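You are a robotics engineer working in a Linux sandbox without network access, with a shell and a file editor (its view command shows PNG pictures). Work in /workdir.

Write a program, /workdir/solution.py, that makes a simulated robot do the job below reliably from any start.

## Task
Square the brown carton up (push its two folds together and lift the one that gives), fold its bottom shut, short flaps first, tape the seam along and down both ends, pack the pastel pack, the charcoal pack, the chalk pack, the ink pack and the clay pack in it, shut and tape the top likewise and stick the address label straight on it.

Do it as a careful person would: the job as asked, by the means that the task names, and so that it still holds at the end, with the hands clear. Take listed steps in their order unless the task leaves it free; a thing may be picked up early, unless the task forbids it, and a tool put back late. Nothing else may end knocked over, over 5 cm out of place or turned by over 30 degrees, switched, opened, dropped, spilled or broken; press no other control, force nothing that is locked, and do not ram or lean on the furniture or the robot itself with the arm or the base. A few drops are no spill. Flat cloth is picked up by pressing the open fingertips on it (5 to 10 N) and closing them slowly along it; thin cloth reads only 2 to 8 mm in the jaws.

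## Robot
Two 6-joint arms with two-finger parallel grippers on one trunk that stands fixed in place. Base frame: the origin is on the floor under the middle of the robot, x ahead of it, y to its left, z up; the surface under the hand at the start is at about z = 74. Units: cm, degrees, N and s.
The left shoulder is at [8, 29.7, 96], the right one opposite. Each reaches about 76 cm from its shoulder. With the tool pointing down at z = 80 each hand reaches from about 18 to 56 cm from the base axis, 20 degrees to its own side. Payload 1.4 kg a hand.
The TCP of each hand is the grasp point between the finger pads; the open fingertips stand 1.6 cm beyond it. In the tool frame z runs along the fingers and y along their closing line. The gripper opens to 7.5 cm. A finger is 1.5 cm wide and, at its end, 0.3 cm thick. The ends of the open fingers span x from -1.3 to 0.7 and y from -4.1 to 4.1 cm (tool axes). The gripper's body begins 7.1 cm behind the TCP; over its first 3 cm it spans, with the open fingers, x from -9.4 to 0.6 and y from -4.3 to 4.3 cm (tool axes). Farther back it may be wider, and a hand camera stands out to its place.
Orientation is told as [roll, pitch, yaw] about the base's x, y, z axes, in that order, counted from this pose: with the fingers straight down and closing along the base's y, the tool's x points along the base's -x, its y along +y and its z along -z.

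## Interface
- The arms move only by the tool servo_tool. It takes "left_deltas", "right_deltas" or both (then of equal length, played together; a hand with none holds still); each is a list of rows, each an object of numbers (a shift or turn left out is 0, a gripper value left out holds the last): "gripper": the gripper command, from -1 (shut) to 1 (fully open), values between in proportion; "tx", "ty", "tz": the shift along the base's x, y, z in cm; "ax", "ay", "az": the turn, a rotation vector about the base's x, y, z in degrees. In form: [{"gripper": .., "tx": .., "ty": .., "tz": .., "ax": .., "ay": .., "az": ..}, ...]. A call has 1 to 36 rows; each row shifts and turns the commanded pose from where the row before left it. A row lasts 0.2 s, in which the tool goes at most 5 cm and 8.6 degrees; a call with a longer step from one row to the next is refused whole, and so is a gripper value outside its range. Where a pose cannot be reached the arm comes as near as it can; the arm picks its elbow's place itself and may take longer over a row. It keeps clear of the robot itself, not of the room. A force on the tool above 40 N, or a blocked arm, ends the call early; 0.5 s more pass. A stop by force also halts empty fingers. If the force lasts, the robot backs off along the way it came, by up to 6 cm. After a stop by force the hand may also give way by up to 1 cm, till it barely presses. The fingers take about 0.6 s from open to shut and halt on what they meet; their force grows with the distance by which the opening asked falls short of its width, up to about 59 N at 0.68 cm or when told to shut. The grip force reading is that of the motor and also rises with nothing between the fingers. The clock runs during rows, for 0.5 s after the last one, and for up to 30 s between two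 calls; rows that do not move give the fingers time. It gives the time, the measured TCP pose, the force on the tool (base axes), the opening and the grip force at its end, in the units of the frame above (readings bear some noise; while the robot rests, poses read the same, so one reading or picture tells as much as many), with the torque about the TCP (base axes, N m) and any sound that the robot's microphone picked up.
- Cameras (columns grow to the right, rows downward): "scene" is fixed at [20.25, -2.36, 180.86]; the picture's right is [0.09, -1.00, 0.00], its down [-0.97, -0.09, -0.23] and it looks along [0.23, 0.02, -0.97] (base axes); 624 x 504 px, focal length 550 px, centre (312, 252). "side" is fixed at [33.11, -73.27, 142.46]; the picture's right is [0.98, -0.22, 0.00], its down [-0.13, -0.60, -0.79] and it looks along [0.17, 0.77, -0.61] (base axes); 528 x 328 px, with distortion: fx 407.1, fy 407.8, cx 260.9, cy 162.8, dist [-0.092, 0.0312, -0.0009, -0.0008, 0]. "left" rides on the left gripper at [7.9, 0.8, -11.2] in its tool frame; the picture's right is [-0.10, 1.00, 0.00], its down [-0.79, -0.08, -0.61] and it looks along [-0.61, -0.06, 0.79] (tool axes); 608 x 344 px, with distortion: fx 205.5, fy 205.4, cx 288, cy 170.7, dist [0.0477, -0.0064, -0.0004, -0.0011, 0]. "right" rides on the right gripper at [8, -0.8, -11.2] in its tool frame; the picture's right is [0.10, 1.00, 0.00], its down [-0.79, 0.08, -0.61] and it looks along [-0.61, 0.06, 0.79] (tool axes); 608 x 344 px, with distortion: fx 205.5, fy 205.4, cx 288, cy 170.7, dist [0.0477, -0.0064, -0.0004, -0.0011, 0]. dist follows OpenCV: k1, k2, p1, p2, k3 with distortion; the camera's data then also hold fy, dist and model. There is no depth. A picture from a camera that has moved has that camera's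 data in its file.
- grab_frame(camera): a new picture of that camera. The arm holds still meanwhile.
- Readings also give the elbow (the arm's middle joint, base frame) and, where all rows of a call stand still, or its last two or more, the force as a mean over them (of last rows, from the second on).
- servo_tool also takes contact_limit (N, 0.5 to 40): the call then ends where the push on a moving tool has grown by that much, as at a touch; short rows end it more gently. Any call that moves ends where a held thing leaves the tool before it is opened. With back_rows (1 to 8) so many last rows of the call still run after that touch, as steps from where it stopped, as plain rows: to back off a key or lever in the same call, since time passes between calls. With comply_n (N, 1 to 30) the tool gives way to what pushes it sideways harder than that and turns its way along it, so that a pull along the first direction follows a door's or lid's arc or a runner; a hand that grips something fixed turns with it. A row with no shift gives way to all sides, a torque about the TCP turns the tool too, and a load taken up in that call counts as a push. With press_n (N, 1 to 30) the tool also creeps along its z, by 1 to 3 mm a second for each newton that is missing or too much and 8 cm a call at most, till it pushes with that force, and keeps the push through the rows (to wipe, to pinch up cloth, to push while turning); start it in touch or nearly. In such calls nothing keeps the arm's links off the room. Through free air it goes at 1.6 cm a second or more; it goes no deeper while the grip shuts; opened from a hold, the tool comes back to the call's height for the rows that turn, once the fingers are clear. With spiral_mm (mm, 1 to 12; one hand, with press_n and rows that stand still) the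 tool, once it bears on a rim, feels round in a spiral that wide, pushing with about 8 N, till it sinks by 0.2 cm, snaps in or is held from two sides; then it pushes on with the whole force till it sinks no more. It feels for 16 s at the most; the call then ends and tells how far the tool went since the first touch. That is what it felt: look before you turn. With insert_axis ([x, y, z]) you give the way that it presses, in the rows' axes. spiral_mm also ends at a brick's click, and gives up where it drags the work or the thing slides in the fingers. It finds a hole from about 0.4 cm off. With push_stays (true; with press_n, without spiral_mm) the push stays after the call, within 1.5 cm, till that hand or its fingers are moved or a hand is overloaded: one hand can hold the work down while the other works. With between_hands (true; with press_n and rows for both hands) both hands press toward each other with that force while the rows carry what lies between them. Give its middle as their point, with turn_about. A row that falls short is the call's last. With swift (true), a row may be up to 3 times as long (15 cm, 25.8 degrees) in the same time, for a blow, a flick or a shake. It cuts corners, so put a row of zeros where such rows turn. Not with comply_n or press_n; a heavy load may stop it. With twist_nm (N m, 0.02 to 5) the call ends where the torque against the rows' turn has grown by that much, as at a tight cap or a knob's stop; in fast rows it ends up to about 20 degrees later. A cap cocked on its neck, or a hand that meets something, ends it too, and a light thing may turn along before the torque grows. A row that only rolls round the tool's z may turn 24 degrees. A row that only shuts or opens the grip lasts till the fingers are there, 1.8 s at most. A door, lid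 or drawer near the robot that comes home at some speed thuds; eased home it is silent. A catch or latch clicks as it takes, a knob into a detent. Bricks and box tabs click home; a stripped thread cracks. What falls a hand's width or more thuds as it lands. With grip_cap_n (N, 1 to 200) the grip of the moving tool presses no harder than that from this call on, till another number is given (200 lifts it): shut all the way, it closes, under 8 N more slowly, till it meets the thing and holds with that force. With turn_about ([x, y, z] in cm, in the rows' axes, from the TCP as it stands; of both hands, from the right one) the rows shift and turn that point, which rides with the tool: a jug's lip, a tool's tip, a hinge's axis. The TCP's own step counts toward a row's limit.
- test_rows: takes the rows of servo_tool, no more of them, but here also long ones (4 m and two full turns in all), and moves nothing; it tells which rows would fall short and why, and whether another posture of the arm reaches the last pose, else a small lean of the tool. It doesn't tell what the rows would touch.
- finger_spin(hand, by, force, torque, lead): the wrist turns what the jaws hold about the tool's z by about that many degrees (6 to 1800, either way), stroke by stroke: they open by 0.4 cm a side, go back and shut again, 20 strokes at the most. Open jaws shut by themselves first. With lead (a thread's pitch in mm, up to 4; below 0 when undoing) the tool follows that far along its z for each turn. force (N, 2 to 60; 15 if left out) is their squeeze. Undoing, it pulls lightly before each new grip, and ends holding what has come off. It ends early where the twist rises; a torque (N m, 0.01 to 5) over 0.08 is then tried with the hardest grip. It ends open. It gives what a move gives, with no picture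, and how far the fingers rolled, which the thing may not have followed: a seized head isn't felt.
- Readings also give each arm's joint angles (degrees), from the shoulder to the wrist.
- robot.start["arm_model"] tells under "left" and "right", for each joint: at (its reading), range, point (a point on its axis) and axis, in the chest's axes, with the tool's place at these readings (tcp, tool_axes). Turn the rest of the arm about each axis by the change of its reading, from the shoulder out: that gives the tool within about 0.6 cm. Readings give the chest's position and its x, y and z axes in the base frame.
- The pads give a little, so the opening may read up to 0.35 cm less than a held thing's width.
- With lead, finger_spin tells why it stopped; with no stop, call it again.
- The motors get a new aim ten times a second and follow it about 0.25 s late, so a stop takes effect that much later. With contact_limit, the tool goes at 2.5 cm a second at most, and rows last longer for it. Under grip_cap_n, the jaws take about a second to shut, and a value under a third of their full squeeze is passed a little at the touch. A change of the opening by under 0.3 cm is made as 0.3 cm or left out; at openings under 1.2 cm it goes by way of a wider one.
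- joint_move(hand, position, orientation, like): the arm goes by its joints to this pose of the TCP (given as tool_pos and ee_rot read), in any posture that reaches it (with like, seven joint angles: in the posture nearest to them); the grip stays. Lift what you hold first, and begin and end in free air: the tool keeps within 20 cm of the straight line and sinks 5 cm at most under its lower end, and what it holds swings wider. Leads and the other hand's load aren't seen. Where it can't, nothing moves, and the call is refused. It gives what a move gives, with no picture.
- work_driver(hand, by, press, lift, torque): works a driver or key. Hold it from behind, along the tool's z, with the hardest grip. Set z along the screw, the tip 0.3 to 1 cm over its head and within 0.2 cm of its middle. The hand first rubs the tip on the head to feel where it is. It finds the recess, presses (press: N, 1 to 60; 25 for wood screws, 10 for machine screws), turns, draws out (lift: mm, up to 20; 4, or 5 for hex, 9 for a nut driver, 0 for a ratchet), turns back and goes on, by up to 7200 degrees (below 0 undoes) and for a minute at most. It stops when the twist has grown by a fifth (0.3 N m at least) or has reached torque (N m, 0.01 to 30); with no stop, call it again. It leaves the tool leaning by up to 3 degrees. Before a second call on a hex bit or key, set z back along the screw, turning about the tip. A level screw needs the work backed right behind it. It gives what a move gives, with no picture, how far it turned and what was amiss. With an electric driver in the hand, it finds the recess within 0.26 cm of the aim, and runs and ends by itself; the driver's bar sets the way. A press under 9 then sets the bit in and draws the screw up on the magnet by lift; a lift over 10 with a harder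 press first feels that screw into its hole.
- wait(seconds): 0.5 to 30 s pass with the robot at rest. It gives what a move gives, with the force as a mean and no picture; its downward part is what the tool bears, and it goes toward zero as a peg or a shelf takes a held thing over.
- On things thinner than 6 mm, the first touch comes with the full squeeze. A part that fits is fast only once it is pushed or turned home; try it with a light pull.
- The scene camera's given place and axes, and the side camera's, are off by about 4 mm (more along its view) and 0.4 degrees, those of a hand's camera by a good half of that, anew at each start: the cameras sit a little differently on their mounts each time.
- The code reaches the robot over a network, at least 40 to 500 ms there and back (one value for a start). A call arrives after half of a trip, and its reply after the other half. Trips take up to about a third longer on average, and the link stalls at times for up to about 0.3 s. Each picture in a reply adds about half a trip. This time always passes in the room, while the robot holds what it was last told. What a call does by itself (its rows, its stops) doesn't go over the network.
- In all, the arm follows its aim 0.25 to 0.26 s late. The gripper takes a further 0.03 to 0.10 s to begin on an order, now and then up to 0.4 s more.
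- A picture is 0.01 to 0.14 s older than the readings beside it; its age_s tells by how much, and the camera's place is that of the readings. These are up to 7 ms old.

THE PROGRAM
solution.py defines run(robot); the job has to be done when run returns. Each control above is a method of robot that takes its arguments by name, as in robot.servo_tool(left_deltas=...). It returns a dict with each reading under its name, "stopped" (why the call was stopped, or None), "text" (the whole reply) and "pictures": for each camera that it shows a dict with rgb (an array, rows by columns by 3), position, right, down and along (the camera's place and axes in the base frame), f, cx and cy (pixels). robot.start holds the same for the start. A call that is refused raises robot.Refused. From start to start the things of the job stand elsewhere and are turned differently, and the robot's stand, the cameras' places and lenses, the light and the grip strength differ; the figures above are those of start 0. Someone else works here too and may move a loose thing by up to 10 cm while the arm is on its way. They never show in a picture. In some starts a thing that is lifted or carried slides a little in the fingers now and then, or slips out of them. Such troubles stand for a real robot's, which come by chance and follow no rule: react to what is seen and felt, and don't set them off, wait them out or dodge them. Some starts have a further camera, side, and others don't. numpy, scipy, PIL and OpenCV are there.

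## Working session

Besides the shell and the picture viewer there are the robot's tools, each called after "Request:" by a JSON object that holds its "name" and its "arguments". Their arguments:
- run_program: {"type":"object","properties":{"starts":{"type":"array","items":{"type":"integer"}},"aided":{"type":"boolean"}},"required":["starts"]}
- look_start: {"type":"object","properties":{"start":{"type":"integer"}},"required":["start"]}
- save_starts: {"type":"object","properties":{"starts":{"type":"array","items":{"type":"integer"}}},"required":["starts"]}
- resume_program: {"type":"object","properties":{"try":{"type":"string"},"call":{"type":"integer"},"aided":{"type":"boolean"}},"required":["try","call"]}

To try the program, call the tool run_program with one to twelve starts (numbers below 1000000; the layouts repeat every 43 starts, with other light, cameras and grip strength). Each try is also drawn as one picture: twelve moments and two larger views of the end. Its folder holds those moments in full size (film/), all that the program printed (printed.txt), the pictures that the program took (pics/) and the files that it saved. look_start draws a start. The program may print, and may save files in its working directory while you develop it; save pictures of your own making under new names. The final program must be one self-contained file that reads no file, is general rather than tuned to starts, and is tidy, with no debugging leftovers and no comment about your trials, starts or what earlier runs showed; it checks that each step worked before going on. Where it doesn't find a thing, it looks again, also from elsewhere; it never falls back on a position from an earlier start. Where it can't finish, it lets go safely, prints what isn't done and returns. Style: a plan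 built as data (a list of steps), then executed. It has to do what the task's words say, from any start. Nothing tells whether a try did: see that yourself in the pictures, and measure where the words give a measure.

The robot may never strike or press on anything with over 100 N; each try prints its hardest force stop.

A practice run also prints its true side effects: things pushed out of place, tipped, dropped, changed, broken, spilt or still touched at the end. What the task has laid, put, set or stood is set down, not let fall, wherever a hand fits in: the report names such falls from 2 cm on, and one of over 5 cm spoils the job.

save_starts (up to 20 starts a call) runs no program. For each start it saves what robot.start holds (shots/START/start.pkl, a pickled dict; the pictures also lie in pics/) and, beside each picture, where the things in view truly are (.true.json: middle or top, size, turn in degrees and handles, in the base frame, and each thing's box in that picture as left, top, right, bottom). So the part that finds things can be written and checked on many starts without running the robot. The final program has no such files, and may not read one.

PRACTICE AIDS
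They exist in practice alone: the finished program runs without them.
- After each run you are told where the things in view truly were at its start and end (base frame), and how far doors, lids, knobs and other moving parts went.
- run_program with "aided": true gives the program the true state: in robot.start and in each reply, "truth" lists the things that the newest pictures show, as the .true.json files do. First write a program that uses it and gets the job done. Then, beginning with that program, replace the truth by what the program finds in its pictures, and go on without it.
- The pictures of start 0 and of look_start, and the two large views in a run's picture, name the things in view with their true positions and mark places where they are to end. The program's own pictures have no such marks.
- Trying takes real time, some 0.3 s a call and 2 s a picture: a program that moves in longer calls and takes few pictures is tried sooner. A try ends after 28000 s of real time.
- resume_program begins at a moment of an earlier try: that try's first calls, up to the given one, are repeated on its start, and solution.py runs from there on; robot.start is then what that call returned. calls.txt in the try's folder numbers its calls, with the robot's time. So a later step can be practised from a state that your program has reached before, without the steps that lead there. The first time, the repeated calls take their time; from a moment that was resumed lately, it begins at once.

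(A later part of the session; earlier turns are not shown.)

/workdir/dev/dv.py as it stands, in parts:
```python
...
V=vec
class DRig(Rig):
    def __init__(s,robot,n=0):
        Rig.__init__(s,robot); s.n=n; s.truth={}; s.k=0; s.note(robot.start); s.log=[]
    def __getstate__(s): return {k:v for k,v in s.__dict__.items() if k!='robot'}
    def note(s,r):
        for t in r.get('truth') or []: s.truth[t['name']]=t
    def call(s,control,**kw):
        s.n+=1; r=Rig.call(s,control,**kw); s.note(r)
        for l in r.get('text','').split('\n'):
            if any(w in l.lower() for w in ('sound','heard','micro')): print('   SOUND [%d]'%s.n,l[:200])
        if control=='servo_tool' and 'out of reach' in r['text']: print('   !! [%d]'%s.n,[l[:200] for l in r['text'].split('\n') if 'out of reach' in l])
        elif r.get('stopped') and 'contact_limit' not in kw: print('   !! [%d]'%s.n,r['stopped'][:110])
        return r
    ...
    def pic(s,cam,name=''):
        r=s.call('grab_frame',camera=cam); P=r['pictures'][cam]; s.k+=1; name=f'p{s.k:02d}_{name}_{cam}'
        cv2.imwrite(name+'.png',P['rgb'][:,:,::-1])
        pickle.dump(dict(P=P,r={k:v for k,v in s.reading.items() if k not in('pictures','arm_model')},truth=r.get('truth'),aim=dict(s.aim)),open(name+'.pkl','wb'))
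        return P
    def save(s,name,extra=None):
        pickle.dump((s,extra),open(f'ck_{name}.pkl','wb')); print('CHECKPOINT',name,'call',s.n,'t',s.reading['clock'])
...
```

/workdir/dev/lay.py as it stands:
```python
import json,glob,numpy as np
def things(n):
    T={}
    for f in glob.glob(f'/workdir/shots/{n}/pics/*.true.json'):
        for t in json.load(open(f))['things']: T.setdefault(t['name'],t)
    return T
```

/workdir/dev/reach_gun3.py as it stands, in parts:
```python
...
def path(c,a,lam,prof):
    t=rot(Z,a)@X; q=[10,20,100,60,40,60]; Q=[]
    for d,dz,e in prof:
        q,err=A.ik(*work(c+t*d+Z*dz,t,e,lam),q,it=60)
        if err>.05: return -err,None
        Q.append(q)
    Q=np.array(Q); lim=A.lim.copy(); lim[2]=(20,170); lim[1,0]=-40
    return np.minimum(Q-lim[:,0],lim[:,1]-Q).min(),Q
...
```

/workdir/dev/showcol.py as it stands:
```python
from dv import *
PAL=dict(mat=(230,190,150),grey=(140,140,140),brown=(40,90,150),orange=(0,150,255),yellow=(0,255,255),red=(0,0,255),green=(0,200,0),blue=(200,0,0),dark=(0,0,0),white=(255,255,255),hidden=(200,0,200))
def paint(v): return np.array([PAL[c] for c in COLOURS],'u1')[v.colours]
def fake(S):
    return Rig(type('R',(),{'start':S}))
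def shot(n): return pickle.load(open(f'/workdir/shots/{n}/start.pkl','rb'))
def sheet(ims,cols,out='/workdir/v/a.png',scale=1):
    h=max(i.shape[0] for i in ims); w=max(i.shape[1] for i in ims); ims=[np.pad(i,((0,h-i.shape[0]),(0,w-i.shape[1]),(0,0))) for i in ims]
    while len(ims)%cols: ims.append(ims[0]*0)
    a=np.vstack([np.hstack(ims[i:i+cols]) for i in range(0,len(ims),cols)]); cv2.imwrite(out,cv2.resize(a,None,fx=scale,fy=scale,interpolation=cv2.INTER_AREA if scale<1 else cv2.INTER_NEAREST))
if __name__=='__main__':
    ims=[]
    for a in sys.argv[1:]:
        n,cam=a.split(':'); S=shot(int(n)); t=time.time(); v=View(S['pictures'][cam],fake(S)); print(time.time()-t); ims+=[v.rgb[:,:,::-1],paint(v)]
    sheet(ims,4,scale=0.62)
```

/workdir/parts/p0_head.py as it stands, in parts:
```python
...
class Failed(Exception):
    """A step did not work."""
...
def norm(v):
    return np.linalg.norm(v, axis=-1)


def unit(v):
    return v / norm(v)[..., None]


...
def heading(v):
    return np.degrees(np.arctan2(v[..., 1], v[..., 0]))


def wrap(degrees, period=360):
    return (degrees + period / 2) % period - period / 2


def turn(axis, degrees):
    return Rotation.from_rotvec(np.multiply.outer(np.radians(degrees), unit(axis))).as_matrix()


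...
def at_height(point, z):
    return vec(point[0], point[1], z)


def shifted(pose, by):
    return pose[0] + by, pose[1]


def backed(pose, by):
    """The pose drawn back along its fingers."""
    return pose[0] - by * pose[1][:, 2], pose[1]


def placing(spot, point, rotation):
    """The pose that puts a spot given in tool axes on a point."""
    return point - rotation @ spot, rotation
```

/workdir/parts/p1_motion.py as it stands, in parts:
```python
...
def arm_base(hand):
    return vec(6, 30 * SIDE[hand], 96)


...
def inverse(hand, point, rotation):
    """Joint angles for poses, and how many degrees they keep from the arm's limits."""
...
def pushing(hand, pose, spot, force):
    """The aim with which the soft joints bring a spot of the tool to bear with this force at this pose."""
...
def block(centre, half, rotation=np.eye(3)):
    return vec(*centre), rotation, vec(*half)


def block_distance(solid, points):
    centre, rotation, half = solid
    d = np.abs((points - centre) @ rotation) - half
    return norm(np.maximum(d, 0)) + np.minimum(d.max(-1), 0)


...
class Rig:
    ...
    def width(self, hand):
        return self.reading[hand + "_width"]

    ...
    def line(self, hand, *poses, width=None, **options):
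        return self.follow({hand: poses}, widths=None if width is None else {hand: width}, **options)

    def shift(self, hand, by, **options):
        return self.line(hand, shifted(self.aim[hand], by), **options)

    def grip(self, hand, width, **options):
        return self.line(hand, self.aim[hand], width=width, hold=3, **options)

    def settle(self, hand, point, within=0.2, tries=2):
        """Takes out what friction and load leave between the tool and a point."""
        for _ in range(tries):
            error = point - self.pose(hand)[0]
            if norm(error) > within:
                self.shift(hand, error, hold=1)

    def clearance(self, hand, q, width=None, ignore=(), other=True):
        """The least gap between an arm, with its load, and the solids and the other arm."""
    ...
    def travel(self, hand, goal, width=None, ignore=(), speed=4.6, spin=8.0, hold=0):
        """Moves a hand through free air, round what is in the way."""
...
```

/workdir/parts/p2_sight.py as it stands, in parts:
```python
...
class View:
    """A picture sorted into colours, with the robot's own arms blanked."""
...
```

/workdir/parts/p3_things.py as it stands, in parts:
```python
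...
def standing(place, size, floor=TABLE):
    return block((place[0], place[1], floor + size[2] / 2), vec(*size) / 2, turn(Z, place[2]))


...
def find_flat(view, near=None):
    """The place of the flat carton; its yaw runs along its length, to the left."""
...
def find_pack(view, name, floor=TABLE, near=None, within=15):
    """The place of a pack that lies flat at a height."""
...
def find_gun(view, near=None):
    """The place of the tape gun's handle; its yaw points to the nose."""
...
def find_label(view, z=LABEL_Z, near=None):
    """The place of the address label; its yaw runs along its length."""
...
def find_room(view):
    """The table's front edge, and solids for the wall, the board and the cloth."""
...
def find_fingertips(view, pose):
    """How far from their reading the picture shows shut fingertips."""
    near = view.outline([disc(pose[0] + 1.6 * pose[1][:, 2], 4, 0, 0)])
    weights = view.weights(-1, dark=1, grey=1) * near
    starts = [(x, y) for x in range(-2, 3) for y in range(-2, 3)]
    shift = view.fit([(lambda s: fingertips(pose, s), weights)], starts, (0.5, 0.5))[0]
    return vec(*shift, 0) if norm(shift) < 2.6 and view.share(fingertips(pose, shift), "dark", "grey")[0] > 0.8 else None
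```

```bash
cd /workdir && cat > parts/p4_job.py <<'E'


# ---------------------------------------------------------------- looking round

TIP = vec(0, 0, 1.6)
PARKED = {"left": (vec(11, 11, 99), turn(Z, -80) @ DOWN), "right": (vec(11, -47, 99), turn(Z, -80) @ DOWN)}


def leaning(towards, lean, roll=0):
    """Tool axes with the fingers leant from straight down towards a heading; unrolled, the camera is underneath."""
    return turn(Z, towards) @ turn(Y, -lean) @ DOWN @ turn(Z, roll)


def margin(hand, *poses):
    return inverse(hand, np.array([pose[0] for pose in poses]), np.array([pose[1] for pose in poses]))[1].min()


class Job(Rig):
    """The robot with what it knows of the things."""

    def __init__(self, robot):
        super().__init__(robot)
        self.offset, self.front, self.places = np.zeros(3), None, {}
        self.solids["wall"] = block((50, 47, 110), (90, 5, 60))
        self.solids["things"] = block((60, 0, TABLE), (45, 70, 8))

    def view(self, camera="scene"):
        picture = self.call("grab_frame", camera=camera)["pictures"][camera]
        return View(picture, self, self.offset if camera == "scene" else 0)

    def park(self, *hands):
        for hand in hands or SIDE:
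            if norm(self.aim[hand][0] - PARKED[hand][0]) > 3:
                self.travel(hand, PARKED[hand])

    def room(self, hand, poses, width=0, ignore=()):
        """The least joint margin and the least gap of an arm at these poses."""
        q, margins = inverse(hand, np.array([pose[0] for pose in poses]), np.array([pose[1] for pose in poses]))
        return margins.min(), self.clearance(hand, q, width, ignore, other=False).min() if margins.min() > 0 else 0

    def note(self, name, place):
        """Keeps a thing's place, and its bulk as something to keep clear of."""
        self.places[name] = place
        if name in PACKS:
            self.solids[name] = standing(place, PACKS[name][1])
        elif name == "flat":
            self.solids["carton"] = standing(place, (37.5, 25, 1.2))
        elif name == "label":
            self.solids["feeder"] = standing((*on(place, (2.6, 0, 0))[:2], place[2]), (12, 12, LABEL_Z - TABLE))
        elif name == "gun":
            self.solids["gun handle"] = standing((*on(place, (1, 0, 0))[:2], place[2]), (14, 2.4, 4.5))
            self.solids["gun roll"] = standing((*on(place, ROLL)[:2], place[2]), (10, 10, 5.8))
            self.solids["gun nose"] = standing((*on(place, (21, -2, 0))[:2], place[2]), (7.5, 5.5, 5.8))

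    def forget(self, name):
        self.solids = {key: solid for key, solid in self.solids.items() if not key.startswith(name)}


def align_camera(job):
    """Shows the scene camera the fingertips of both hands, and takes out how far off it sees them."""
    shifts = []
    for x in (39, 45):
        for hand, side in SIDE.items():
            job.travel(hand, placing(TIP, vec(x, 6 * side, 84), leaning(-55 * side, 68, 180)), width=0, hold=2)
        view = job.view()
        shifts += [shift for hand in SIDE for shift in [find_fingertips(view, job.pose(hand))] if shift is not None]
    if shifts:
        job.offset = job.offset - np.median(shifts, 0)


def survey(job):
    """Finds the room and all the things."""
    job.park()
    job.front, solids = find_room(job.view())
    job.solids.update(solids)
    align_camera(job)
    job.park()
    view = job.view()
    job.forget("things")
    found = {"flat": find_flat(view), "label": find_label(view), "gun": find_gun(view)}
    found.update({name: find_pack(view, name) for name in PACKS})
    for name, place in found.items():
        if place is not None:
            job.note(name, place)
E
cat > parts/p7_packs.py <<'E'


# ---------------------------------------------------------------- the packs

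PAD = vec(-0.3, 0, 0.9)


def pack_pose(top, yaw, pitch=0, roll=0):
    return placing(PAD, top - Z, turn(Z, yaw) @ turn(X, roll) @ turn(Y, -pitch) @ DOWN)


def pack_opening(name):
    return min(PACKS[name][1][1] + 2.6, OPEN)


def pack_grasp(job, name, place):
    """The most upright (yaw, pitch, roll) with which the left hand can take a pack, if there is one."""
    top = at_height(place, TABLE + PACKS[name][1][2])
    grasps = [(place[2] + flip, pitch, roll) for pitch in (0, 5, -5, 10, -10, 15, -15) for roll in (0, 5, -5, 10, -10) for flip in (0, 180)]
    for grasp in sorted(grasps, key=lambda g: abs(g[1]) + 2 * abs(g[2])):
        pose = pack_pose(top, *grasp)
        joints, gap = job.room("left", [pose, backed(pose, 5)], pack_opening(name), (name, "table"))
        if joints > 6 and gap > 0.4:
            return grasp
    return None


def footprint(place, size, grown=0):
    """Points that cover a thing's outline just over the table."""
    return on(place, [(x * (size[0] / 2 + grown), y * (size[1] / 2 + grown), 1) for x in np.linspace(-1, 1, 5) for y in (-1, 0, 1)], TABLE)


def gap_to(job, points, ignore=()):
    return min(block_distance(solid, points).min() for name, solid in job.solids.items() if not name.startswith(("table", *ignore)))


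def drag(job, name, unwanted=()):
    """Draws a pack, with a fingertip on its top, to where it can be taken and is out of the way."""
    place, size = job.places[name], PACKS[name][1]
    goals = []
    for x in np.arange(job.front + 7, 60, 2):
        for y in range(-6, 44, 2):
            way = [footprint(place + f * vec(x - place[0], y - place[1], 0), size) for f in np.linspace(0.3, 1, 6)]
            if 24 < norm(vec(x, y) - arm_base("left")[:2]) < 47 and all(block_distance(solid, way[-1]).min() > 1 for solid in unwanted):
                cost = norm(place[:2] - (x, y)) + 8 * max(0, 3.5 - gap_to(job, way[-1], (name,)))
                goals.append((cost + 12 * max(0, 1 - gap_to(job, np.vstack(way), (name,))), x, y))
    for _, x, y in sorted(goals)[:40]:
        start, end = at_height(place, TABLE + size[2]), vec(x, y, TABLE + size[2])
        if pack_grasp(job, name, vec(x, y, place[2])) is None:
            continue
        for lean, roll in [(lean, roll) for lean in (10, 20, 30, 40, 47, 54) for roll in (0, 90, -90)]:
            poses = [placing(TIP, point, leaning(heading(start - arm_base("left")), lean, roll)) for point in (start, end)]
            joints, gap = job.room("left", poses + [shifted(pose, 3 * Z) for pose in poses], 0, (name,))
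            if joints > 6 and gap > 0.4:
                pull = unit(end - start)
                job.travel("left", shifted(poses[0], 3 * Z), width=0, hold=1)
                job.settle("left", poses[0][0] + 3 * Z, 0.4, 1)
                job.line("left", poses[0], pushing("left", poses[0], TIP, -5 * Z), speed=1.5)
                job.line("left", *[pushing("left", pose, TIP, 2 * pull - 5 * Z) for pose in poses], speed=1.5, hold=1)
                job.line("left", poses[1], shifted(poses[1], 4 * Z), speed=1.5)
                job.note(name, vec(x, y, place[2]))
                return lean, roll
    raise Failed(f"the {name} pack cannot be drawn near")


def seize_pack(job, name):
    """Takes a pack from the table, having looked at it from close by."""
    size, hand = PACKS[name][1], "left"
    for look in range(4):
        grasp = pack_grasp(job, name, job.places[name])
        if grasp is None:
            return False
        pose = pack_pose(at_height(job.places[name], TABLE + size[2]), *grasp)
        if look and moved < 1.5:
            break
        job.travel(hand, backed(pose, 4.5), width=pack_opening(name), hold=2)
        place = find_pack(job.view(hand), name, near=job.places[name])
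        if place is None:
            return False
        moved = norm(place[:2] - job.places[name][:2])
        job.note(name, place)
    over = backed(pose, 2.8)
    job.line(hand, shifted(over, job.aim[hand][0] - job.pose(hand)[0]), speed=1.5, hold=1)
    job.settle(hand, over[0], 0.2)
    job.shift(hand, pose[0] - over[0], speed=1.2, hold=1)
    job.settle(hand, pose[0], 0.35, 1)
    job.grip(hand, 0, grip_cap_n=12)
    if abs(job.width(hand) - size[1]) < 0.5:
        job.forget(name)
        return True
    job.grip(hand, OPEN)
    job.line(hand, backed(pose, 5))
    return False
E
python3 - <<'E'
p='/workdir/dev/dv.py'; s=open(p).read()
s=s.replace("class DRig(Rig):\n    def __init__(s,robot,n=0):\n        Rig.__init__(s,robot); s.n=n; s.truth={}; s.k=0; s.note(robot.start); s.log=[]","class DRig(Job):\n    def __init__(s,robot,n=0):\n        Job.__init__(s,robot); s.n=n; s.truth={}; s.k=0; s.heed(robot.start); s.log=[]; s.tag=''")
s=s.replace("def note(s,r):","def heed(s,r):").replace("s.note(r)\n","s.heed(r)\n")
s=s.replace("    def save(s,name","""    def view(s,camera='scene'):
        P=s.pic(camera,s.tag); return View(P,s,s.offset if camera=='scene' else 0)
    def save(s,name""")
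s=s.replace("truth=r.get('truth'),aim=dict(s.aim))","truth=r.get('truth'),aim=dict(s.aim),offset=s.offset,places=dict(s.places),n=s.n)")
s=s.replace("cv2.imwrite(name+'.png',P['rgb'][:,:,::-1])","cv2.imwrite(name+'.png',P['rgb'][:,:,::-1])").replace("p{s.k:02d}_","p{s.k:03d}_")
open(p,'w').write(s)
E
cat > dev/t_grasp.py <<'E'
from showcol import *
from lay import things
class Stop(Exception): pass
def dry(n):
    S=shot(n); g=Job(type('R',(),{'start':S})); v=View(S['pictures']['scene'],g); g.front,so=find_room(v); g.solids.update(so); g.forget('things'); T=things(n)
    for k in PACKS:
        t=T.get(k+' pack')
        if t: g.note(k,V(*t['centre'][:2],t['yaw']+90))
    t=T.get('address label'); g.note('label',V(*t['centre'][:2],wrap(t['yaw']+90,180)))
    t=T.get('brown carton')
    F=pickle.load(open('/workdir/dev/found.pkl','rb'))[n]['flat']
    if t: F=V(*(V(*t['centre'])+7.5*V(cos(t['yaw']),sin(t['yaw']),0))[:2],t['yaw']+180)
    g.note('flat',F); return g
if __name__=='__main__':
  for n in range(40):
    g=dry(n); F=g.places['flat']; g.solids['carton']=standing((max(F[0],g.front+11,36),F[1],90),(22.8,15.8,18.5)); s='%2d'%n
    for m in('travel','settle','line'): setattr(g,m,lambda *a,**k:None)
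    for k in PACKS:
        if k not in g.places: s+=' ?'+k; continue
        p=g.places[k]; G=pack_grasp(g,k,p); t=time.time()
        if G is None:
            try: r=drag(g,k); s+=' %s(%.0f,%.0f r%.0f)->(%.0f,%.0f)%s'%(k[:4],*p[:2],norm(p[:2]-(6,30)),*g.places[k][:2],r)
            except Failed: s+=' !!%s(%.0f,%.0f r%.0f)'%(k[:4],*p[:2],norm(p[:2]-(6,30)))
        g.forget(k)
    print(s)
E
cd dev && time python3 t_grasp.py
```

```text
 0 ink(66,22 r60)->(53,24)(20, 90) clay(65,13 r62)->(51,16)(30, 0)
 1 chal(59,3 r59)->(41,18)(20, 90)
 2
 3
 4
 5
 6
 7
 8
 9 !!char(30,39 r25) ink(66,26 r60)->(51,26)(20, 90) clay(62,11 r60)->(51,18)(30, 0)
10 !!chal(71,8 r68) ink(68,24 r62)->(52,24)(40, 0) clay(72,36 r66)->(52,36)(40, 90)
11
12 chal(65,12 r61)->(51,18)(30, 0) ink(65,31 r59)->(51,24)(20, 90)
13 char(40,40 r35)->(38,38)(47, 0) clay(61,36 r56)->(52,36)(20, 0)
14 ink(64,36 r58)->(51,36)(30, 0)
15 clay(64,13 r60)->(52,20)(20, 90)
16 clay(74,21 r69)->(52,20)(40, 90)
17
18
19 chal(59,11 r56)->(52,20)(10, 90) clay(63,26 r57)->(52,26)(20, 90)
20 !!ink(72,14 r68) clay(71,38 r66)->(51,38)(40, 0)
21 char(63,44 r59)->(49,32)(20, 90) chal(62,6 r61)->(51,22)(30, 0)
22 ink(48,39 r43)->(47,36)(30, 0)
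23
24 clay(54,18 r50)->(51,30)(10, 90)
25
26 ink(72,19 r67)->(53,26)(40, 90) !!clay(72,9 r70)
27 chal(57,-1 r59)->(49,16)(30, -90)
28 chal(69,8 r67)->(50,16)(40, -90) ink(61,37 r56)->(52,36)(20, 0) clay(72,20 r67)->(52,22)(40, 90)
29
30 past(60,5 r59)->(52,30)(20, -90) ink(38,38 r33)->(38,36)(30, 0)
31 chal(68,10 r66)->(51,18)(40, 0) !!ink(44,41 r40)
32
33 chal(64,10 r61)->(52,24)(20, -90) clay(64,23 r59)->(52,24)(20, 90)
34
35 chal(58,10 r56)->(49,14)(30, 0) clay(58,1 r59)->(49,16)(30, -90)
36 chal(57,0 r59)->(43,20)(20, 90)
37 !!char(24,39 r20) !!chal(47,-2 r52)
38 char(40,37 r35)->(40,34)(20, 0)
39 ink(64,33 r58)->(52,34)(20, -90) clay(63,2 r64)->(50,14)(40, 0)
real	0m17.562s
user	0m16.752s
sys	0m0.504s
```

```bash
cd /workdir && python3 - <<'E'
p='parts/p7_packs.py'; s=open(p).read()
a=s.index('    for _, x, y in sorted(goals)[:40]:'); b=s.index('def seize_pack')
s=s[:a]+'''    top, outward = at_height(place, TABLE + size[2]), heading(at_height(place, 0) - arm_base("left"))
    holds = [(top - inward * turn(Z, outward) @ X, leaning(outward + aside, lean, roll)) for inward in (0, 1.2)
             for lean in (10, 20, 30, 40, 47, 54, 60) for aside in (0, 30, -30, 70) for roll in (0, 90, -90)]

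    def free(pose):
        joints, gap = job.room("left", [pose, shifted(pose, 3 * Z)], 0, (name,))
        return joints > 6 and gap > 0.4

    starts = [placing(TIP, *hold) for hold in holds if free(placing(TIP, *hold))]
    for _, x, y in sorted(goals)[:80] if starts else ():
        way = vec(x - place[0], y - place[1], 0)
        start = next((pose for pose in starts if free(shifted(pose, way))), None)
        if start and pack_grasp(job, name, place + way):
            end = shifted(start, way)
            job.travel("left", shifted(start, 3 * Z), width=0, hold=1)
            job.settle("left", start[0] + 3 * Z, 0.4, 1)
            job.line("left", start, pushing("left", start, TIP, -5 * Z), speed=1.5)
            job.line("left", *[pushing("left", pose, TIP, 2 * unit(way) - 5 * Z) for pose in (start, end)], speed=1.5, hold=1)
            job.line("left", end, shifted(end, 4 * Z), speed=1.5)
            job.note(name, place + way)
            return int(np.degrees(np.arccos(-start[1][2, 2]))), round(start[1][2, 1], 1)
    raise Failed(f"the {name} pack cannot be drawn near")


'''+s[b:]
open(p,'w').write(s)
E
cd dev && time python3 t_grasp.py | grep '('
```

```text
 0 ink(66,22 r60)->(53,24)(20, np.float64(0.3)) clay(65,13 r62)->(51,16)(30, np.float64(0.0))
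 1 chal(59,3 r59)->(49,12)(30, np.float64(0.0))
 9 char(30,39 r25)->(29,36)(9, np.float64(0.2)) ink(66,26 r60)->(51,26)(20, np.float64(0.3)) clay(62,11 r60)->(51,18)(29, np.float64(0.0))
10 chal(71,8 r68)->(52,28)(53, np.float64(0.0)) ink(68,24 r62)->(52,24)(39, np.float64(0.0)) clay(72,36 r66)->(52,36)(39, np.float64(0.6))
12 chal(65,12 r61)->(51,18)(29, np.float64(0.0)) ink(65,31 r59)->(51,24)(20, np.float64(0.3))
13 char(40,40 r35)->(38,38)(10, np.float64(0.2)) clay(61,36 r56)->(52,36)(20, np.float64(0.0))
14 ink(64,36 r58)->(51,36)(29, np.float64(0.0))
15 clay(64,13 r60)->(52,20)(20, np.float64(0.3))
16 clay(74,21 r69)->(52,20)(39, np.float64(0.6))
19 chal(59,11 r56)->(52,20)(10, np.float64(0.2)) clay(63,26 r57)->(52,26)(20, np.float64(0.3))
20 ink(72,14 r68)->(51,24)(53, np.float64(0.0)) clay(71,38 r66)->(51,38)(39, np.float64(0.0))
21 char(63,44 r59)->(49,32)(20, np.float64(0.3)) chal(62,6 r61)->(51,18)(39, np.float64(0.0))
22 ink(48,39 r43)->(47,36)(9, np.float64(0.2))
24 clay(54,18 r50)->(51,26)(9, np.float64(0.2))
26 ink(72,19 r67)->(53,26)(39, np.float64(0.6)) clay(72,9 r70)->(51,16)(59, np.float64(0.9))
27 chal(57,-1 r59)->(49,14)(29, np.float64(0.0))
28 chal(69,8 r67)->(50,16)(39, np.float64(-0.6)) ink(61,37 r56)->(52,36)(20, np.float64(0.0)) clay(72,20 r67)->(52,22)(39, np.float64(0.6))
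30 past(60,5 r59)->(52,30)(20, np.float64(-0.3)) ink(38,38 r33)->(38,36)(10, np.float64(0.0))
31 chal(68,10 r66)->(51,18)(40, np.float64(0.0)) ink(44,41 r40)->(43,38)(9, np.float64(0.2))
33 chal(64,10 r61)->(52,22)(39, np.float64(0.0)) clay(64,23 r59)->(52,24)(20, np.float64(0.3))
35 chal(58,10 r56)->(49,14)(30, np.float64(0.0)) clay(58,1 r59)->(49,14)(30, np.float64(0.0))
36 chal(57,0 r59)->(43,20)(20, np.float64(0.3))
37 char(24,39 r20)->(29,38)(29, np.float64(0.0)) !!chal(47,-2 r52)
38 char(40,37 r35)->(40,34)(9, np.float64(0.0))
39 ink(64,33 r58)->(52,34)(20, np.float64(-0.3)) clay(63,2 r64)->(50,14)(40, np.float64(0.0))
real	0m16.710s
user	0m16.167s
sys	0m0.386s
```

```bash
cd /workdir && cat >> dev/dv.py <<'E'
import contextlib, traceback
@contextlib.contextmanager
def logged():
    with open('log.txt','w',buffering=1) as f, contextlib.redirect_stdout(f):
        try: yield
        except Exception: traceback.print_exc(file=f)
def true_place(g,k):
    t=g.truth.get({'label':'address label','gun':'red tape gun','flat':'brown carton'}.get(k,k+' pack'))
    if t is None: return None
    if k=='gun': return V(*t['handles'][0][:2],t['yaw'])
    if k=='flat': return V(*(V(*t['centre'])+7.5*V(cos(t['yaw']),sin(t['yaw']),0))[:2],t['yaw']+180)
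    return V(*t['centre'][:2],t['yaw']+90)
def err(g,k,p=None):
    t=true_place(g,k); p=g.places.get(k) if p is None else p
    return None if t is None or p is None else V(*(p-t)[:2],wrap(p[2]-t[2],180)).round(1)
E
cat > solution.py <<'E'
import sys; sys.path.insert(0,'/workdir/dev')
from dv import *
def run(robot):
  with logged():
    g=DRig(robot); g.tag='survey'; survey(g); print('offset',g.offset,'t',g.reading['clock'])
    for k in ('flat','label','gun',*PACKS): print(k,g.places.get(k),err(g,k))
    g.save('survey')
    if 'gun' in g.places:
        p=g.places['gun']; g.tag='gun'
        g.travel('right',(on(p,(1.5,0,5.2),GUN_Z),turn(Z,p[2])@DOWN),width=6,hold=2); q=find_gun(g.view('right'),p); print('gun hand',q,q is not None and err(g,'gun',q))
    if 'label' in g.places:
        p=g.places['label']; g.tag='label'
        P=placing(TIP,on(p,(-9,0,1.5),LABEL_Z),leaning(p[2],62,-90)); print('label margin',margin('right',P))
        try:
            g.travel('right',P,width=4.5,hold=2); q=find_label(g.view('right'),near=p); print('label hand',q,q is not None and err(g,'label',q))
        except Failed as e: print(e)
    g.park('right')
    for k in PACKS:
        g.tag=k
        if k not in g.places: continue
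        for i in range(3):
            try:
                if pack_grasp(g,k,g.places[k]) is None:
                    p0=g.places[k]; r=drag(g,k); g.park('left'); q=find_pack(g.view(),k); print(k,'dragged',r,'from',p0,'to',g.places[k],'true',true_place(g,k),'seen',q)
                    if q is not None: g.note(k,q)
                    continue
                ok=seize_pack(g,k); print(k,'seized',ok,'w',g.width('left'),'hand err',err(g,k),'t',g.reading['clock'])
                if ok:
                    g.shift('left',Z*4,hold=2); g.view('left'); t=g.truth[k+' pack']; P=g.pose('left'); print('    in hand',(P[1].T@(V(*t['centre'])-P[0])).round(1),'tilt',t['tilt'],'w',g.width('left'))
                    g.shift('left',-Z*4,speed=1.5,hold=1); g.grip('left',pack_opening(k)); g.line('left',backed(g.pose('left'),5)); g.note(k,g.places[k]); break
            except Failed as e: print(k,e); break
E
```

```text
(no output)
```

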